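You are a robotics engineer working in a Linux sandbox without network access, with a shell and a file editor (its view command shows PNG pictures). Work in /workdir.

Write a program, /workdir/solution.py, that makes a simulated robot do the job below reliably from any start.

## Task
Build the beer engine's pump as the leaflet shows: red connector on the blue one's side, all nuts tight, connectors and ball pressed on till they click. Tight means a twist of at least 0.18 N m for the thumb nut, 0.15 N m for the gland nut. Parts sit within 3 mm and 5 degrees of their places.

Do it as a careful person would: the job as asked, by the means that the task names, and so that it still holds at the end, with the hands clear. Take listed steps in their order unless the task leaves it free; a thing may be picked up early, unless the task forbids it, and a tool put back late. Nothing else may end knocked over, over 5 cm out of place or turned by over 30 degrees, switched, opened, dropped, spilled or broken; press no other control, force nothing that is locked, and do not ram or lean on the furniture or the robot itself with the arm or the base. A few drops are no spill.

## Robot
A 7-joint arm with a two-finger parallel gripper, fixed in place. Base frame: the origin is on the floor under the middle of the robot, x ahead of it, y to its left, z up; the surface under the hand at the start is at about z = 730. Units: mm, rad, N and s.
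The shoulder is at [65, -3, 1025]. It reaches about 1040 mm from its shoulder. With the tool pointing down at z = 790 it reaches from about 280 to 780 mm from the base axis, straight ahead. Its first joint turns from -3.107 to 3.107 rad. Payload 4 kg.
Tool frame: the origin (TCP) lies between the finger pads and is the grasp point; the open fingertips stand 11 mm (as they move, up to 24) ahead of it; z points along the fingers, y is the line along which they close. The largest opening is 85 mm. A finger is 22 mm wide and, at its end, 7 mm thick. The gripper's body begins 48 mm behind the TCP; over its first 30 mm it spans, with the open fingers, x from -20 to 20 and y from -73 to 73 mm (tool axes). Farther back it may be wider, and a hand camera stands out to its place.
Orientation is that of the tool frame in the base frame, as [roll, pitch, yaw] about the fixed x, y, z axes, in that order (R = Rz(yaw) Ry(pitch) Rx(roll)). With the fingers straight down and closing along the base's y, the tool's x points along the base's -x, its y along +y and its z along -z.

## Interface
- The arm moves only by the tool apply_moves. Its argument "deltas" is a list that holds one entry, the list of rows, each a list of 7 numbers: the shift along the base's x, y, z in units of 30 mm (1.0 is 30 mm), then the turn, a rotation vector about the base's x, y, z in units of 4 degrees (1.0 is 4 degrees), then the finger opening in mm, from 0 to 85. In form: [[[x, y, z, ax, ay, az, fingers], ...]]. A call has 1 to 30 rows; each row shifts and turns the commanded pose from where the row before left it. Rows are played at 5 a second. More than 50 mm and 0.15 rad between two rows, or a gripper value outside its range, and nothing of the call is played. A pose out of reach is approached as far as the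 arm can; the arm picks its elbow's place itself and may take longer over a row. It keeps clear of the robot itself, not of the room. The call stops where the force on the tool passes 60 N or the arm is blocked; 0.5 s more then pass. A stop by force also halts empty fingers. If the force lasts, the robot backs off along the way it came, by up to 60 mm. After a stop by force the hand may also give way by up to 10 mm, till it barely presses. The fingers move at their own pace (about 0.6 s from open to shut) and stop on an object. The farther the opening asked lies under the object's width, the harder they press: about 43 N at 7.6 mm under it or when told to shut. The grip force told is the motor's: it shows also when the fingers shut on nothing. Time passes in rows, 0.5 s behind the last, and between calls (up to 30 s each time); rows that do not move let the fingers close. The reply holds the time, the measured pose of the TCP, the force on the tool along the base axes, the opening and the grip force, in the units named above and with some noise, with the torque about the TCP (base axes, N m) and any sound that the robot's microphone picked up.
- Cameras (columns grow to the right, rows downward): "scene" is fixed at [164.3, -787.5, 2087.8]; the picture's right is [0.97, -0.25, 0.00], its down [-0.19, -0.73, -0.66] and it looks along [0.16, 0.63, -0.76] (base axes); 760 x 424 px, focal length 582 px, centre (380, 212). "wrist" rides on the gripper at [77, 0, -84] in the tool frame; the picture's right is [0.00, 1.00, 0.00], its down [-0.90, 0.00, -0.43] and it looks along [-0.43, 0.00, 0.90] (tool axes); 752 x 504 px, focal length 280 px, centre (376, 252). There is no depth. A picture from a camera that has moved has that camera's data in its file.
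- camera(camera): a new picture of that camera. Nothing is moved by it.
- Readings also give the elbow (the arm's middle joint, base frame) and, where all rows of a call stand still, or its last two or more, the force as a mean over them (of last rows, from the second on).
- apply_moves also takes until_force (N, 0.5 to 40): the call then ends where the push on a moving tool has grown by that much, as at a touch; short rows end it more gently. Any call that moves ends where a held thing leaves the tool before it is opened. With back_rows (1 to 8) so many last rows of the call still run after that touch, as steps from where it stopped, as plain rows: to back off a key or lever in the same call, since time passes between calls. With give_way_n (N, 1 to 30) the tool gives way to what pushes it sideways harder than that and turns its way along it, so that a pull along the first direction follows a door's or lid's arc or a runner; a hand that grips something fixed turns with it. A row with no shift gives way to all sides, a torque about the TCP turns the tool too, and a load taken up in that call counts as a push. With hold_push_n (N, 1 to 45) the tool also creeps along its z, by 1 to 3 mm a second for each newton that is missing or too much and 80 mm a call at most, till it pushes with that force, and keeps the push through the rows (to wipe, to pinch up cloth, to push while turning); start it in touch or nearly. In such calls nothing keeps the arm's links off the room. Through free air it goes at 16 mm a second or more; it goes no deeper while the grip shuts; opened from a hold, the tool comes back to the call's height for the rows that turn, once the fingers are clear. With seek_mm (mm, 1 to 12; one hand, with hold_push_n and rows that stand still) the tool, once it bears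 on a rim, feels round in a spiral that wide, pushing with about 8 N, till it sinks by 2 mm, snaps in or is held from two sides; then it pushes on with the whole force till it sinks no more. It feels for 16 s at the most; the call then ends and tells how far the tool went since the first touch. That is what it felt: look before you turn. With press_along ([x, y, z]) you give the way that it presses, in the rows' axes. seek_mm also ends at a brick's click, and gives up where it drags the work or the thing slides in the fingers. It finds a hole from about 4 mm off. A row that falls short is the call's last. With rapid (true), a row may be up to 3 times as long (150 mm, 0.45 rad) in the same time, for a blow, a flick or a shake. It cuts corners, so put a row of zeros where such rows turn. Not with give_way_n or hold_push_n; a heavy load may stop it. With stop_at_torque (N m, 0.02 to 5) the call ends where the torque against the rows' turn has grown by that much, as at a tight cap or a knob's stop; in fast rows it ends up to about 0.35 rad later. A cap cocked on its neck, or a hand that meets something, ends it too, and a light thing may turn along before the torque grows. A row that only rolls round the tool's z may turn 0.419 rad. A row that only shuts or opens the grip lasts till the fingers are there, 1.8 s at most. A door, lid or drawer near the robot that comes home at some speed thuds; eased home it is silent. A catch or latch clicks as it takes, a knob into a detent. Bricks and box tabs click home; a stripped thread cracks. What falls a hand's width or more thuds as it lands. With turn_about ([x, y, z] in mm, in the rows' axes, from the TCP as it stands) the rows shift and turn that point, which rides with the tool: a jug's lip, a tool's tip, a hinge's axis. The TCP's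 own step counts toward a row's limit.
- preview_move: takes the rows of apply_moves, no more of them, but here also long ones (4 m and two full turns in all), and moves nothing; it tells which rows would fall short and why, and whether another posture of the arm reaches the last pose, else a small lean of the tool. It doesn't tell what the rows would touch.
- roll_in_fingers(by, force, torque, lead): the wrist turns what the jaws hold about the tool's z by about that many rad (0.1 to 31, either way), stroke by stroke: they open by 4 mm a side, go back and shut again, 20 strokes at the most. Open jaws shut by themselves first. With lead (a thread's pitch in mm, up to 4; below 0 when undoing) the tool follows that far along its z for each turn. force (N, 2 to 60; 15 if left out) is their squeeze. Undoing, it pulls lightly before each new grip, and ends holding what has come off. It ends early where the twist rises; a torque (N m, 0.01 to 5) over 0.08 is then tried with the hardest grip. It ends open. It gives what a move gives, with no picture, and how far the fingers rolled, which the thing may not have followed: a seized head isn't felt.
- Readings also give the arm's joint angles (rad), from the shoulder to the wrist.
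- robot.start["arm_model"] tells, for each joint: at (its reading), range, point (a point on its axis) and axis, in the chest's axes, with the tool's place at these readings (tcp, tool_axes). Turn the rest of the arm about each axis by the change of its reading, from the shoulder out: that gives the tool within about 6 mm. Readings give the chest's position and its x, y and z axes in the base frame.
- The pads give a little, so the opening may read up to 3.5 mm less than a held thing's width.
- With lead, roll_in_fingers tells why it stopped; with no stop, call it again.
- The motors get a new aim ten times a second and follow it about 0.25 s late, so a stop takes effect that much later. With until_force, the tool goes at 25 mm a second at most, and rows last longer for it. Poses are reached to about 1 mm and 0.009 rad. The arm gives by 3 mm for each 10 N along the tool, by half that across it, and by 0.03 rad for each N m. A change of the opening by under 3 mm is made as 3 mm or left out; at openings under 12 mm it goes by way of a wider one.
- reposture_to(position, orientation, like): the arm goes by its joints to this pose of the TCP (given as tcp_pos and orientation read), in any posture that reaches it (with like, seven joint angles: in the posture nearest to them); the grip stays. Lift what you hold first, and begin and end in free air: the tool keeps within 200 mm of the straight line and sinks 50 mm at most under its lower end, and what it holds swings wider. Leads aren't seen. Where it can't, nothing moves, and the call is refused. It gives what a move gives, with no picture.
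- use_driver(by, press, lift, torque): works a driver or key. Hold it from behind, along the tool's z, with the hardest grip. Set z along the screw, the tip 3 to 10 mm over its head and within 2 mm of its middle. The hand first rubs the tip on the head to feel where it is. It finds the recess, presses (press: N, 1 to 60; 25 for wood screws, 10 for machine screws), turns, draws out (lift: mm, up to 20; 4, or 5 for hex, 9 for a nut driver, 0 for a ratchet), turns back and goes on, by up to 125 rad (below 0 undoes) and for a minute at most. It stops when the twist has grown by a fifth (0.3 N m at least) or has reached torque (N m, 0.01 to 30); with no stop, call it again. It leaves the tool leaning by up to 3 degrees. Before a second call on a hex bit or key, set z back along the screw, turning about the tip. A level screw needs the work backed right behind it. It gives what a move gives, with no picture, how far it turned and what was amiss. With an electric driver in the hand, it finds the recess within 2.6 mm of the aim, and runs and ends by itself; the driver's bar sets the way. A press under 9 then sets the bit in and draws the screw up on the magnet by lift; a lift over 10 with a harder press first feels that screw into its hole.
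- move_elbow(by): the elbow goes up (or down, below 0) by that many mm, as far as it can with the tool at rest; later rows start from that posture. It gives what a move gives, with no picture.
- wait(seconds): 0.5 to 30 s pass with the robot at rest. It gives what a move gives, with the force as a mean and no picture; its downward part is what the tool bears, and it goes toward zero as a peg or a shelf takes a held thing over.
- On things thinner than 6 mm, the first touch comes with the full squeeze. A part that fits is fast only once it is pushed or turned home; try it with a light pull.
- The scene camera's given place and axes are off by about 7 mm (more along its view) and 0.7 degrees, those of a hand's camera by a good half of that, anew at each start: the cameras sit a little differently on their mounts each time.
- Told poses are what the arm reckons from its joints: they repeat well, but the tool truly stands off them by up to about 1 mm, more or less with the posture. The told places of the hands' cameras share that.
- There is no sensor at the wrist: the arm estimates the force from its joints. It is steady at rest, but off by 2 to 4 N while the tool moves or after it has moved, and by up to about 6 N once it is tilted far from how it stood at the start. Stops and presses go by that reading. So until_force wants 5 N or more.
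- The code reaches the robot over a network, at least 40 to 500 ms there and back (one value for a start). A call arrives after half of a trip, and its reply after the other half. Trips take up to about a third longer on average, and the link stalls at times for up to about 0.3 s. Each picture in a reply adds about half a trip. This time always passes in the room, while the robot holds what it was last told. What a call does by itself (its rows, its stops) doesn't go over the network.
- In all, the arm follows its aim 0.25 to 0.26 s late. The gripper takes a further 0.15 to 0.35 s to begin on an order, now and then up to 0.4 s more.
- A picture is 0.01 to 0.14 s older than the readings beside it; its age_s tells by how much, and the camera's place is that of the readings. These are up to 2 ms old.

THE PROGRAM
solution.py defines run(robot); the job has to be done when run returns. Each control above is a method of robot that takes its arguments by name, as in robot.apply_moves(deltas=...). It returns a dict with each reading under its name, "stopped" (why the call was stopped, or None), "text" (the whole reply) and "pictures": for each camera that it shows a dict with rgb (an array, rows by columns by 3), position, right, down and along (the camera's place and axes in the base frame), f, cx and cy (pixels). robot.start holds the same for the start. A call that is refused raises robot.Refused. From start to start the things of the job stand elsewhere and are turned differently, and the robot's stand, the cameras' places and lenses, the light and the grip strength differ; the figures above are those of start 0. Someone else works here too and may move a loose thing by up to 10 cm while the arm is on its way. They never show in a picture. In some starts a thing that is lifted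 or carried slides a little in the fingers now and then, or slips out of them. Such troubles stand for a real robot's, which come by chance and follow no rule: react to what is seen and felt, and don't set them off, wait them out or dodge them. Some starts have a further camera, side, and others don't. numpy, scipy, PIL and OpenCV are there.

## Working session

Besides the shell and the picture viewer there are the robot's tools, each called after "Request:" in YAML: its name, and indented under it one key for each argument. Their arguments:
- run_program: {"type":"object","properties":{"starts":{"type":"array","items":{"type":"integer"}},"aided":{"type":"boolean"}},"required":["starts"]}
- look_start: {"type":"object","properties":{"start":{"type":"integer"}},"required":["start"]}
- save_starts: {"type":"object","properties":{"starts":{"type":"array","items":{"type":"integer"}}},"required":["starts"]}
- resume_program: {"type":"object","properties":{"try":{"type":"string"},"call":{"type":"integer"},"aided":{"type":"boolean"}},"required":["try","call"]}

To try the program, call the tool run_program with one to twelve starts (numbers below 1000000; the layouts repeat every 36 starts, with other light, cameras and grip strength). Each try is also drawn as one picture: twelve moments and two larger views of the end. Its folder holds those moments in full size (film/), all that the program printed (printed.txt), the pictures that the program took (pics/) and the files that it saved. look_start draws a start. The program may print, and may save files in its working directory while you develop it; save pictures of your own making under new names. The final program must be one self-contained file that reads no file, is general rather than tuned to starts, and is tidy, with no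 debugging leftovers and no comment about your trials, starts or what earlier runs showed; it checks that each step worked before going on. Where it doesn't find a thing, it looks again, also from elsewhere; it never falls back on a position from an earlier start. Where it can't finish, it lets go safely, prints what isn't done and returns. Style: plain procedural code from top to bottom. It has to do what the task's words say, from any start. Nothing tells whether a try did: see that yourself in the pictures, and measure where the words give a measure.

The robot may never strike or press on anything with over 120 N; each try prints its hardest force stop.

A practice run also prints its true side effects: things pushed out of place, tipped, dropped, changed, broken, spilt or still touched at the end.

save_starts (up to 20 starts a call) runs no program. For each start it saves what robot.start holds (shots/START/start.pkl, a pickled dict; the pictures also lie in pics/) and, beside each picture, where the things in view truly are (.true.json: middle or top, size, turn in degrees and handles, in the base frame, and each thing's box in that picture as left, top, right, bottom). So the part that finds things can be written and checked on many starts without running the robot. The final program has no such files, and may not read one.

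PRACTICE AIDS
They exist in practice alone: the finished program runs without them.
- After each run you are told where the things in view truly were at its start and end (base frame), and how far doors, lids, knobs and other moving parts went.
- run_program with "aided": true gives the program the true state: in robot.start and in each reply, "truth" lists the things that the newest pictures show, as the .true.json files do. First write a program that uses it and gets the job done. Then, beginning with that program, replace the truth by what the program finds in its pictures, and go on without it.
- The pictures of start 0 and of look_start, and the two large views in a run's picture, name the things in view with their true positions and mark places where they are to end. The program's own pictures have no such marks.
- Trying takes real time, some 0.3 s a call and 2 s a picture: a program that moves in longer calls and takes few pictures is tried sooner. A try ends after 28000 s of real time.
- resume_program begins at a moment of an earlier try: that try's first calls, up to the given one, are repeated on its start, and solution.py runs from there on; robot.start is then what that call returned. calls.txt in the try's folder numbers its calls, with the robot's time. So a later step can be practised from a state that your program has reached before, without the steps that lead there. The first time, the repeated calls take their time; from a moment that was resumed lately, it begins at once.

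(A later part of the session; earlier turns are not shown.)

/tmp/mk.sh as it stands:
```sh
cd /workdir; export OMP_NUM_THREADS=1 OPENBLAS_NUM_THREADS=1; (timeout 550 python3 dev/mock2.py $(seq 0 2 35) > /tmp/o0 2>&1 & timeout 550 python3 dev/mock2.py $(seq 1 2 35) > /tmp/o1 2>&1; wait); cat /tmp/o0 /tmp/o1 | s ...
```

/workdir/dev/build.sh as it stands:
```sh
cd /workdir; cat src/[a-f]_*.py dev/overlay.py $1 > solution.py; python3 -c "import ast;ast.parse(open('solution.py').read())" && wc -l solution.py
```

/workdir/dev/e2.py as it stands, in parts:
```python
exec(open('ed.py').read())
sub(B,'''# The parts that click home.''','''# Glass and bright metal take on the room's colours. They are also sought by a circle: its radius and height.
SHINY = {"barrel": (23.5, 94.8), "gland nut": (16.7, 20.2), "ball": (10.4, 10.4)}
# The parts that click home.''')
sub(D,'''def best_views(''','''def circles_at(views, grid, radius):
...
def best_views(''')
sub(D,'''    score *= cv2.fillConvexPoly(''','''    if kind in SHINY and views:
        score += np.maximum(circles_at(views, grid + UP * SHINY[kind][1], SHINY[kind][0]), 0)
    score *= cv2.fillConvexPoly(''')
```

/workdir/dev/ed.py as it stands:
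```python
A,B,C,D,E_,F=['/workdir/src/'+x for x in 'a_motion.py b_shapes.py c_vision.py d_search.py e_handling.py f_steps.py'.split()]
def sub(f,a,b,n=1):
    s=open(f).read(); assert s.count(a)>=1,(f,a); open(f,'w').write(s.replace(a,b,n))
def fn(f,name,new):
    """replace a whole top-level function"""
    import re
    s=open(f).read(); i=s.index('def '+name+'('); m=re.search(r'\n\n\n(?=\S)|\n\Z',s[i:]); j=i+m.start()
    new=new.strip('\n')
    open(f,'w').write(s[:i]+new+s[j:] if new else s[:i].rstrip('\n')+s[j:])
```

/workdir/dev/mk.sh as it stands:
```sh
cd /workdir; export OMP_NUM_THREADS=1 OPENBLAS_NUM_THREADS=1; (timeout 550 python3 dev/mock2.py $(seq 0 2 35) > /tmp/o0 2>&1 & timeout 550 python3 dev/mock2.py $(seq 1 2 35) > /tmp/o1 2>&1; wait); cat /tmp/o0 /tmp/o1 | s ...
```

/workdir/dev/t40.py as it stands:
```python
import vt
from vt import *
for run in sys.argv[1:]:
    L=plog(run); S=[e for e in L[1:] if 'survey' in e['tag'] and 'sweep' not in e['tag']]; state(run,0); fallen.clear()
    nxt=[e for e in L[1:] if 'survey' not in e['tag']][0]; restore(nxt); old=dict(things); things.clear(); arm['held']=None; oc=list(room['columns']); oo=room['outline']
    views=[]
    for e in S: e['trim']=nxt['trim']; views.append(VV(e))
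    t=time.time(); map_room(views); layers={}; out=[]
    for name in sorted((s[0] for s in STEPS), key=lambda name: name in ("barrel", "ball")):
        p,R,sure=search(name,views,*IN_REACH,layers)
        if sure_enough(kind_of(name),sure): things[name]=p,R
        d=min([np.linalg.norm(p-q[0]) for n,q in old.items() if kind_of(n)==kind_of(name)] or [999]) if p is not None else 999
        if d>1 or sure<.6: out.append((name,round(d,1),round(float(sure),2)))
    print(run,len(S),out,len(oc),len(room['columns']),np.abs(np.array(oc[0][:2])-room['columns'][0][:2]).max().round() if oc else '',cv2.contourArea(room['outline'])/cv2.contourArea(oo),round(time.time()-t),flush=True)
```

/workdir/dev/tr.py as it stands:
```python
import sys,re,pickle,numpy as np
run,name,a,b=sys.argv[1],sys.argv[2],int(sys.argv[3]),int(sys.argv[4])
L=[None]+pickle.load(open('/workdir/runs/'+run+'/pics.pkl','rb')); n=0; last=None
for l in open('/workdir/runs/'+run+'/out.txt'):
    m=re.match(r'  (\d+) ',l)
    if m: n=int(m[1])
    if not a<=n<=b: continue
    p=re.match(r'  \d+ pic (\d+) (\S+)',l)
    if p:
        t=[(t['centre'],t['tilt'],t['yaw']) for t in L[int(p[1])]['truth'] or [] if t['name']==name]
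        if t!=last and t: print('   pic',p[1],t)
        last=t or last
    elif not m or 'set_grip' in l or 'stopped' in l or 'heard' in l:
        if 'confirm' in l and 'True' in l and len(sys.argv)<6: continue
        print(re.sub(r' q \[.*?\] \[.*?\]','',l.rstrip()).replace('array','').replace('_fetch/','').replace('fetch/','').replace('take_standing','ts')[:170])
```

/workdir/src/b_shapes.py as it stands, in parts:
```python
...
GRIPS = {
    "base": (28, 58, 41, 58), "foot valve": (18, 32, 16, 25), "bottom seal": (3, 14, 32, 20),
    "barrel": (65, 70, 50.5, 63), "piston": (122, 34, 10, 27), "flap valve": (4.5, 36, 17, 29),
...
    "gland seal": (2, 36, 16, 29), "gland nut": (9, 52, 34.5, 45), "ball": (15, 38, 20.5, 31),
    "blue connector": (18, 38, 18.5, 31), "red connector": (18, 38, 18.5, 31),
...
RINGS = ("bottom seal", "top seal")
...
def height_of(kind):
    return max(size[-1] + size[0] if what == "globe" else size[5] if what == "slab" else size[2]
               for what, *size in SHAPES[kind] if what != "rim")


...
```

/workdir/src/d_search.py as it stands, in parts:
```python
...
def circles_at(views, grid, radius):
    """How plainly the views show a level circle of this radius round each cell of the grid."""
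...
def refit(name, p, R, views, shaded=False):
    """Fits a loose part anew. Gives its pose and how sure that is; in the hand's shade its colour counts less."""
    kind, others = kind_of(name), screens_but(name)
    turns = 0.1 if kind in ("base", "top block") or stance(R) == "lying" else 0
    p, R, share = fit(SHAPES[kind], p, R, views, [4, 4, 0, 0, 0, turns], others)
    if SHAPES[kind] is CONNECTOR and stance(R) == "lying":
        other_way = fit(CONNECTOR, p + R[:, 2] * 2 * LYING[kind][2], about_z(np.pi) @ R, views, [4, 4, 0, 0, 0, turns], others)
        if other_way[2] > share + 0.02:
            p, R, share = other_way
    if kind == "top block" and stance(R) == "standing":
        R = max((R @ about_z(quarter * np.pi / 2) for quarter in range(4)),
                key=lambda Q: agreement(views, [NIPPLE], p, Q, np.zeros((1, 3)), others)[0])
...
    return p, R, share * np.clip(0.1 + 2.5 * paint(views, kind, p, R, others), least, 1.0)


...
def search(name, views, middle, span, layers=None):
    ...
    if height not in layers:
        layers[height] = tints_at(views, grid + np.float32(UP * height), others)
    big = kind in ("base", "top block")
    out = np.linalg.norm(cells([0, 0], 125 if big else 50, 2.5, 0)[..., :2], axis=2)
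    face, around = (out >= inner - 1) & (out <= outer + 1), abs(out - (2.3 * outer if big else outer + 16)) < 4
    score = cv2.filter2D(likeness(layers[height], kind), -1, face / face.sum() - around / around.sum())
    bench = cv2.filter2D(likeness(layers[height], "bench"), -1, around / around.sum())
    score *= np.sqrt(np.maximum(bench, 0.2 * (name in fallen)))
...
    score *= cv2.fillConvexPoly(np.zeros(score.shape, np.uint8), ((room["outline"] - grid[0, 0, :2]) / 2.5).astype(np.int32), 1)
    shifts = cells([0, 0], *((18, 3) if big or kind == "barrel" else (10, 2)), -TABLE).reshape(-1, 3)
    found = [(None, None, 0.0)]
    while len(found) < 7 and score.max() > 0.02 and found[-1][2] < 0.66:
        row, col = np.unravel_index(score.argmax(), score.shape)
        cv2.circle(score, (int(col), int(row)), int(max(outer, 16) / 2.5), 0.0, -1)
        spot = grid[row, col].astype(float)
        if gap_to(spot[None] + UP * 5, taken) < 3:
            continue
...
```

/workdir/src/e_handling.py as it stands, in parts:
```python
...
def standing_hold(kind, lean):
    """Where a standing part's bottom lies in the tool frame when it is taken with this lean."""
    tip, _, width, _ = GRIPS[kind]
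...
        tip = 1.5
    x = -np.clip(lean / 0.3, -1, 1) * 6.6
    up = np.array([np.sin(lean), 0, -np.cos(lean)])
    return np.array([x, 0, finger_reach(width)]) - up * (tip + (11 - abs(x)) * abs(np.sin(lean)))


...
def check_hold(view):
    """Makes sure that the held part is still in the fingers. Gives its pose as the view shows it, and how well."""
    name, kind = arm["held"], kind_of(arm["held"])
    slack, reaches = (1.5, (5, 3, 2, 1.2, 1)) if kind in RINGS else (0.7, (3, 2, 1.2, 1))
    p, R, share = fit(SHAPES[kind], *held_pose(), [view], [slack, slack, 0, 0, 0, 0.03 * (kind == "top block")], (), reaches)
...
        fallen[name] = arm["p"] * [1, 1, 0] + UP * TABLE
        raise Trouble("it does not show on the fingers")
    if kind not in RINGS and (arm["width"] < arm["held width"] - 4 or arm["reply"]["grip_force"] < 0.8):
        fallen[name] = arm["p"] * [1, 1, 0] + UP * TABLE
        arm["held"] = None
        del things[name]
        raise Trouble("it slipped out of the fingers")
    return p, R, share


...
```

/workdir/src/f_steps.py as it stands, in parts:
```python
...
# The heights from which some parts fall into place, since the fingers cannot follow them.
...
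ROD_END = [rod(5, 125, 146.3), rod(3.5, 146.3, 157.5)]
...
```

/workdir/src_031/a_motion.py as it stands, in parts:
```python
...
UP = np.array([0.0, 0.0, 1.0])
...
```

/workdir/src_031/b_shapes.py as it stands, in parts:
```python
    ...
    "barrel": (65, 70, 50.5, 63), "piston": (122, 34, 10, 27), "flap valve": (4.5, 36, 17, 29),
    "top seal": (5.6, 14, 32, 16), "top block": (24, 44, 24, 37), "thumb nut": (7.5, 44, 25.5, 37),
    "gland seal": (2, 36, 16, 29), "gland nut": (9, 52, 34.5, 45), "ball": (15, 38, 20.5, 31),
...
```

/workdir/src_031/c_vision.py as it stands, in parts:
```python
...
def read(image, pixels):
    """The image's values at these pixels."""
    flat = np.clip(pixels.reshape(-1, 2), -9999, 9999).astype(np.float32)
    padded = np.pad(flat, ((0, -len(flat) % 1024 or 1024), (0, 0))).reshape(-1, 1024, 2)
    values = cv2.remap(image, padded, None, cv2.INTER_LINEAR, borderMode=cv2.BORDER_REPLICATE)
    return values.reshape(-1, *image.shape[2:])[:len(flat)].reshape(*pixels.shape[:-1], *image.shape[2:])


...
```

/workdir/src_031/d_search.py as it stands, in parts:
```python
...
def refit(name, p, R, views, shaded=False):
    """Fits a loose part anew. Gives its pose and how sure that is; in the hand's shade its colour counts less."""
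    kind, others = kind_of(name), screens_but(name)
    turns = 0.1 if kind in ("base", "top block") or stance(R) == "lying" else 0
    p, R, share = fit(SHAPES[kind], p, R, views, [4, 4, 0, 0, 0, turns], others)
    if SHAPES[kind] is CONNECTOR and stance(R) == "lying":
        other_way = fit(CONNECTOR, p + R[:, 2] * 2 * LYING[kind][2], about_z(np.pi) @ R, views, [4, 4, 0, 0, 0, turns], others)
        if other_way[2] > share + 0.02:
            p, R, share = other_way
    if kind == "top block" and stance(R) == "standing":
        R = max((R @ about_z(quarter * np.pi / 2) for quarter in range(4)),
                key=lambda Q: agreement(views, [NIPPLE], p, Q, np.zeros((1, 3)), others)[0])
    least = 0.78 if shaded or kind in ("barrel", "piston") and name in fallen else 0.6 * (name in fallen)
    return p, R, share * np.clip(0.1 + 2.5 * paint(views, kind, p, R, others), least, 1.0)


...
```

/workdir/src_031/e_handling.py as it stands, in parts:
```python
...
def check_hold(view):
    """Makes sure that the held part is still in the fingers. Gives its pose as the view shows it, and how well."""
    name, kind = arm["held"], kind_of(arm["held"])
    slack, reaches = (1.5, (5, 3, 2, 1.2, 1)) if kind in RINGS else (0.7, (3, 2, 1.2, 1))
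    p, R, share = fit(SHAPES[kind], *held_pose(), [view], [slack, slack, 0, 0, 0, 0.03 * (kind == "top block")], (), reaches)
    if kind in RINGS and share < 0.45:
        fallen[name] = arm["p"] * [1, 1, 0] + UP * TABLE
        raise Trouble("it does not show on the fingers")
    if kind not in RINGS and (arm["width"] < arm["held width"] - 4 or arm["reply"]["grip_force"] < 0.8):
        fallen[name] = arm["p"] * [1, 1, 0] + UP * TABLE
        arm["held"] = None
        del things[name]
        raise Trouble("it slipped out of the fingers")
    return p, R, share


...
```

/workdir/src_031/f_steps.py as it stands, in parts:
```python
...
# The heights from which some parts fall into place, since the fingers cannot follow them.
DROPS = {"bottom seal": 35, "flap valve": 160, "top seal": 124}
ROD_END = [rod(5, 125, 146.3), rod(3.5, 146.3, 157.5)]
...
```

```bash
cd /workdir/dev; cat > e3.py <<'E'
exec(open('ed.py').read())
sub(B,'''# Glass and bright metal take on the room's colours. They are also sought by a circle: its radius and height.
SHINY = {"barrel": (23.5, 94.8), "gland nut": (16.7, 20.2), "ball": (10.4, 10.4)}
''','')
sub(D,'''    if kind in SHINY and views:
        score += np.maximum(circles_at(views, grid + UP * SHINY[kind][1], SHINY[kind][0]), 0)
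''','''    if kind == "barrel" and views:   # glass takes on the room's colours, so it is sought by its mouth too
        score += np.maximum(circles_at(views, grid + UP * height_of(kind), 23.5), 0)
''')
sub(D,'''least = 0.78 if shaded or kind in ("barrel", "piston") and name in fallen else''','''least = 0.78 if shaded or kind == "barrel" or kind == "piston" and name in fallen else''')
sub(E_,'kind in RINGS and share < 0.45','kind in RINGS and share < 0.55')
sub(E_,'''    tip, _, width, _ = GRIPS[kind]
''','''    tip, _, width, _ = GRIPS[kind]
    if kind in RINGS and lean:
        tip = 1.5
''')
sub(B,'"top seal": (5.6, 14, 32, 16)','"top seal": (4.2, 14, 32, 16)')
sub(F,'"top seal": 124}','"top seal": 124.5}')
E
python3 e3.py; diff ../src_031 ../src; grep -h "== top seal" -A45 ../runs/031_start102[0125789]/out.txt | grep "feel_in/lower\|let_go/set_grip\|seen_in_place top" | cut -c1-135
```

```text
diff ../src_031/b_shapes.py ../src/b_shapes.py
83c83
<     "top seal": (5.6, 14, 32, 16), "top block": (24, 44, 24, 37), "thumb nut": (7.5, 44, 25.5, 37),
---
>     "top seal": (4.2, 14, 32, 16), "top block": (24, 44, 24, 37), "thumb nut": (7.5, 44, 25.5, 37),
diff ../src_031/d_search.py ../src/d_search.py
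33a34,48
> def circles_at(views, grid, radius):
>     """How plainly the views show a level circle of this radius round each cell of the grid."""
>     total, weights = 0, 1e-9
>     for view in views:
>         pixels = project(view, grid)
>         light = light_at(view, pixels).mean(2)
>         slope = cv2.Sobel(light, -1, 1, 0, scale=1 / 8) + 1j * cv2.Sobel(light, -1, 0, 1, scale=1 / 8)
>         weight = cv2.erode(read(view["clear"], pixels), None) * (300 / np.linalg.norm(grid - view["eye"], axis=-1)) ** 3
>         total, weights = total + weight * slope ** 2 / (abs(slope) ** 2 + 4 * view["floor"] ** 2), weights + weight
>     offsets = cells([0, 0], 35, 2.5, 0) @ [1, 1j, 0]
>     ring = np.exp(-0.5 * ((abs(offsets) - radius) / 2) ** 2)
>     kernel, grain = ring / ring.sum() * np.exp(2j * np.angle(offsets)), total / weights
>     return cv2.filter2D(grain.real, -1, kernel.real) + cv2.filter2D(grain.imag, -1, kernel.imag)
> 
> 
102c117
<     least = 0.78 if shaded or kind in ("barrel", "piston") and name in fallen else 0.6 * (name in fallen)
---
>     least = 0.78 if shaded or kind == "barrel" or kind == "piston" and name in fallen else 0.6 * (name in fallen)
129a145,146
>     if kind == "barrel" and views:   # glass takes on the room's colours, so it is sought by its mouth too
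>         score += np.maximum(circles_at(views, grid + UP * height_of(kind), 23.5), 0)
diff ../src_031/e_handling.py ../src/e_handling.py
160a161,162
>     if kind in RINGS and lean:
>         tip = 1.5
237c239
<     if kind in RINGS and share < 0.45:
---
>     if kind in RINGS and share < 0.55:
diff ../src_031/f_steps.py ../src/f_steps.py
13c13
< DROPS = {"bottom seal": 35, "flap valve": 160, "top seal": 124}
---
> DROPS = {"bottom seal": 35, "flap valve": 160, "top seal": 124.5}
  248 389s feel_in/lower  until_force=6 ('part', array([ -1.33,   0.9 , 124.5 ])) F [ 0.4 -1.   3.5] w 33.2 0.1 q [-0.07  0.06  1.09 -0
  249 390s let_go/set_grip   ('tcp', array([386. , 451.7, 884.6])) F [ 0.7 -1.1  3.5] w 16.5 0.0 q [-0.07  0.06  1.09 -0.11] [0.91 0.73
    > seen_in_place top seal True [ -1.65   0.95 123.  ] [0.85, 0.85] 0.84 []
  226 321s feel_in/lower  until_force=6 ('part', array([  0.16,   1.29, 124.3 ])) F [0.4 1.  1.2] w 33.3 0.1 q [-0.19  0.11  0.87 -0.1 
  227 322s let_go/set_grip   ('tcp', array([367.1, 306.9, 883.5])) F [0.5 0.9 1.3] w 15.5 0.2 q [-0.19  0.11  0.87 -0.1 ] [0.64 0.5 ] 
    > seen_in_place top seal True [  0.23   1.41 123.  ] [0.87, 0.87] 0.83 []
  204 282s feel_in/lower  until_force=6 ('part', array([ -0.96,   0.24, 123.9 ])) F [ 0.5 -0.1  0. ] w 32.3 0.1 q [-0.02  0.01  0.92  0
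  205 284s let_go/set_grip   ('tcp', array([434.6, 285.7, 883.1])) F [-0.4  0.4 -0.6] w 15.6 0.0 q [-0.02  0.01  0.92  0.07] [0.64 0.55
    > seen_in_place top seal True [ -1.04   0.1  123.  ] [0.88, 0.88] 0.77 []
  199 301s feel_in/lower  until_force=6 ('part', array([  0.82,   1.22, 125.3 ])) F [ 3.7 -0.3  4.5] w 32.8 0.0 q [ 0.09 -0.07  1.21  0
  200 303s let_go/set_grip   ('tcp', array([517.6, 404.9, 882.3])) F [1.  1.3 2.3] w 16.4 0.2 q [ 0.09 -0.07  1.21  0.28] [0.76 0.85] 
    > seen_in_place top seal True [  0.16   0.85 123.  ] [0.86, 0.86] 0.87 []
  206 350s take_standing/move_aside/set_down/let_go/set_grip   ('tcp', array([165.7, 526.8, 758.9])) F [ 0.6  0.  -1. ] w 14.0 0.0 q [-
  243 404s feel_in/lower  until_force=6 ('part', array([ -0.67,   1.07, 124.5 ])) F [-1.4  2.   0.7] w 33.1 0.0 q [ 0.13 -0.09  0.95 -0
  244 406s let_go/set_grip   ('tcp', array([433.1, 316. , 883.5])) F [-1.4  1.9  0.8] w 16.3 0.1 q [ 0.13 -0.09  0.95 -0.24] [0.78 0.58
    > seen_in_place top seal True [ -0.64   0.7  123.  ] [0.84, 0.84] 0.75 []
  256 351s feel_in/lower  until_force=6 ('part', array([  0.81,   1.05, 123.6 ])) F [ 0.1 -1.3  1.1] w 33.2 0.1 q [-0.03  0.03  1.28 -0
  257 352s let_go/set_grip   ('tcp', array([441.9, 502.1, 882.2])) F [ 0.4 -0.7  0.6] w 15.6 0.1 q [-0.03  0.03  1.28 -0.03] [0.91 0.91
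    > seen_in_place top seal True [  0.45   1.08 123.  ] [0.79, 0.79] 0.79 []
```

```bash
cd /workdir; for s in 1024 1026; do grep -n "^[a-z0-9 ]*: \|^==\|built\|Not done" runs/031_start$s/out.txt | tr '\n' ';' | cut -c1-1800; echo; done; tail -qn1 runs/031*/out.txt; for d in runs/031*; do echo $d $(grep -c snap $d/out.txt) $(grep -c "twist" $d/out.txt); done
```

```text
56:== foot valve 37;94:== bottom seal 63;136:== barrel 93;154:barrel: it slipped out of the fingers;174:== barrel 123;338:== piston 256;376:== flap valve 284;410:== top seal 308;454:== top block 340;472:top block: it slipped out of the fingers;492:== top block 370;531:top block: it slipped out of the fingers;550:== top block 417;592:== thumb nut 1 449;630:== thumb nut 2 477;667:== thumb nut 3 504;683:thumb nut 3: it slipped out of the fingers;703:== thumb nut 3 533;763:== thumb nut 4 579;919:== gland seal 709;956:== gland nut 736;1002:== blue connector 771;1062:== red connector 817;1136:== ball 877;1224:The pump is built.;

56:== foot valve 37;97:== bottom seal 66;142:== barrel 99;186:== piston 131;230:piston: it slipped out of the fingers;250:== piston 183;288:== flap valve 211;320:== top seal 233;335:top seal: it does not show on the fingers;342:== top seal 250;391:== top block 285;428:== thumb nut 1 312;464:== thumb nut 2 338;522:== thumb nut 3 382;558:== thumb nut 4 408;658:== gland seal 490;698:== gland nut 519;740:== blue connector 550;758:blue connector: it slipped out of the fingers;776:== blue connector 579;860:== red connector 645;949:== ball 713;991:ball: it slipped out of the fingers;1010:== ball 762;1094:The pump is built.;

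The pump is built.
The pump is built.
The pump is built.
The pump is built.
The pump is built.
The pump is built.
The pump is built.
The pump is built.
The pump is built.
The pump is built.
The pump is built.
Not done: barrel, piston, flap valve, top seal, top block, thumb nut 1, thumb nut 2, thumb nut 3, thumb nut 4, gland seal, gland nut, blue connector, red connector, ball
runs/031_start1020 3 14
runs/031_start1021 3 18
runs/031_start1022 3 13
runs/031_start1023 3 16
runs/031_start1024 3 23
runs/031_start1025 3 10
runs/031_start1026 3 14
runs/031_start1027 3 10
runs/031_start1028 3 10
runs/031_start1029 3 12
runs/031_start1030 3 10
runs/031_start1031 0 0
```

```bash
cd /workdir; python3 dev/tr.py 031_start1024 "pump barrel" 100 256 | cut -c1-150 | head -60; cd dev; python3 t40.py 031_start1031 031_start1021 029_start1008
```

```text
  101 209s ts/move_aside/take_anyhow/take/set_grip   ('tcp', ([518.5, 575. , 817.2])) F [-2.4 -0.2  1.1] w 50.4 37.1
    > check_hold barrel [0.35 0.37 0.07] 0.69
  105 216s ts/move_aside/set_down/travel   ('part', ([-151.85,  -68.28,  133.5 ])) F [-1.7 -0.1  0. ] w 0.0 28.9 stopped in row 5: the held thing left
barrel: it slipped out of the fingers
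  107 218s free_hand/set_grip   ('tcp', ([518.6, 575.5, 950.6])) F [-2.3  0.5 -0.2] w 12.0 0.1
    > search barrel [462.   575.33 754.96] [-1.   -0.04  0.  ] 0.63
    > search barrel [367.37 571.3  754.96] [1.   0.04 0.  ] 0.59
== barrel 123
  132 271s ts/stand_up/take_anyhow/take/set_grip   ('tcp', ([419.5, 619.5, 878.7])) F [-1.   0.5  0.7] w 10.0 38.0
    > check_hold piston [-1.41 -0.07 -0.29] 0.55
  138 282s ts/stand_up/take_anyhow/set_down  until_force=8 ('part', ([  62.38, -293.56,   23.6 ])) F [-0.7  0.2  2.2] w 7.6 37.8 stopped in row 2: the
  139 283s ts/stand_up/take_anyhow/set_down/let_go/set_grip   ('tcp', ([212.4, 623.5, 902.2])) F [0.1 0.4 0.8] w 34.4 0.1
    > search barrel [368.   562.71 754.96] [1.   0.04 0.  ] 0.56
    > confirm barrel False [368.   562.71 754.96] [1.   0.04 0.  ] 0.33
  154 308s ts/stand_up/take_anyhow/take/set_grip   ('tcp', ([433. , 566.1, 764.7])) F [-1.3  1.9  2.7] w 50.8 37.8
    > check_hold barrel [-0.7   0.15  0.  ] 0.53
  161 323s ts/stand_up/set_down/let_go/set_grip   ('tcp', ([340.4, 554.9, 763. ])) F [-2.4 -1.   0.1] w 68.4 0.1
  186 375s ts/stand_up/take/set_grip   ('tcp', ([337. , 553.5, 765. ])) F [-2.3 -0.8 -1.6] w 50.8 38.0
    > check_hold barrel [-0.08  0.62  0.07] 0.4
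  194 396s ts/stand_up/set_down  until_force=6 ('part', ([ -11.89, -174.87,    1.15])) F [-1.4  1.   0.5] w 50.4 37.2 stopped in row 5: the force on t
  195 398s ts/stand_up/set_down/let_go/set_grip   ('tcp', ([337.3, 565.3, 797.8])) F [-2.1  2.3 -0.1] w 68.4 0.0
    > search barrel [338.42 571.99 730.  ] [0. 0. 1.] 0.32
    > search barrel [344.36 575.5  730.  ] [0. 0. 1.] 0.25
    > search barrel [341.86 572.58 730.  ] [0. 0. 1.] 0.66
    > search barrel [338.59 575.96 730.  ] [0. 0. 1.] 0.23
  236 489s ts/take/set_grip   ('tcp', ([342.2, 573.3, 815.7])) F [-1.8  1.3  0.6] w 50.4 37.7
    > check_hold barrel [ 0.35 -0.06 -0.  ] 0.67
    > check_hold barrel [ 0.67 -0.02 -0.  ] 0.46
    > refit_pump 0.29 [440.8  428.38 730.  ] 0.81
    > sight barrel [-0.95  0.19] 0.48
    > check_hold barrel [ 0.02  0.41 -0.  ] 0.62
    > sight barrel [-1.4  -0.03] 0.82
  251 517s let_go/set_grip   ('tcp', ([441.7, 429. , 849.9])) F [-2.2  0.8 -0.8] w 63.6 0.0
    > refit_pump 0.17 [440.86 428.4  730.  ] 0.84
    > seen_in_place barrel True [-0.32  0.09 34.  ] [0.78, 0.77] 0.26 []
== piston 256
031_start1031 17 [('red connector', np.float64(0.0), 0.56), ('barrel', 999, 0.5)] 10 10 0.0 1.0009055746561886 11
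031_start1021 17 [('barrel', np.float64(0.0), 0.54)] 9 9 0.0 1.00158532442532 6
029_start1008 17 [('barrel', np.float64(0.2), 0.44)] 9 9 0.0 0.9992654925192009 8
```

```bash
cd /workdir; bash dev/mk.sh 2>&1 | tail -5
```

```text
36
```

```bash
cd /workdir; bash dev/build.sh; rm -rf src_032; cp -r src src_032
```

```text
1831 solution.py
```

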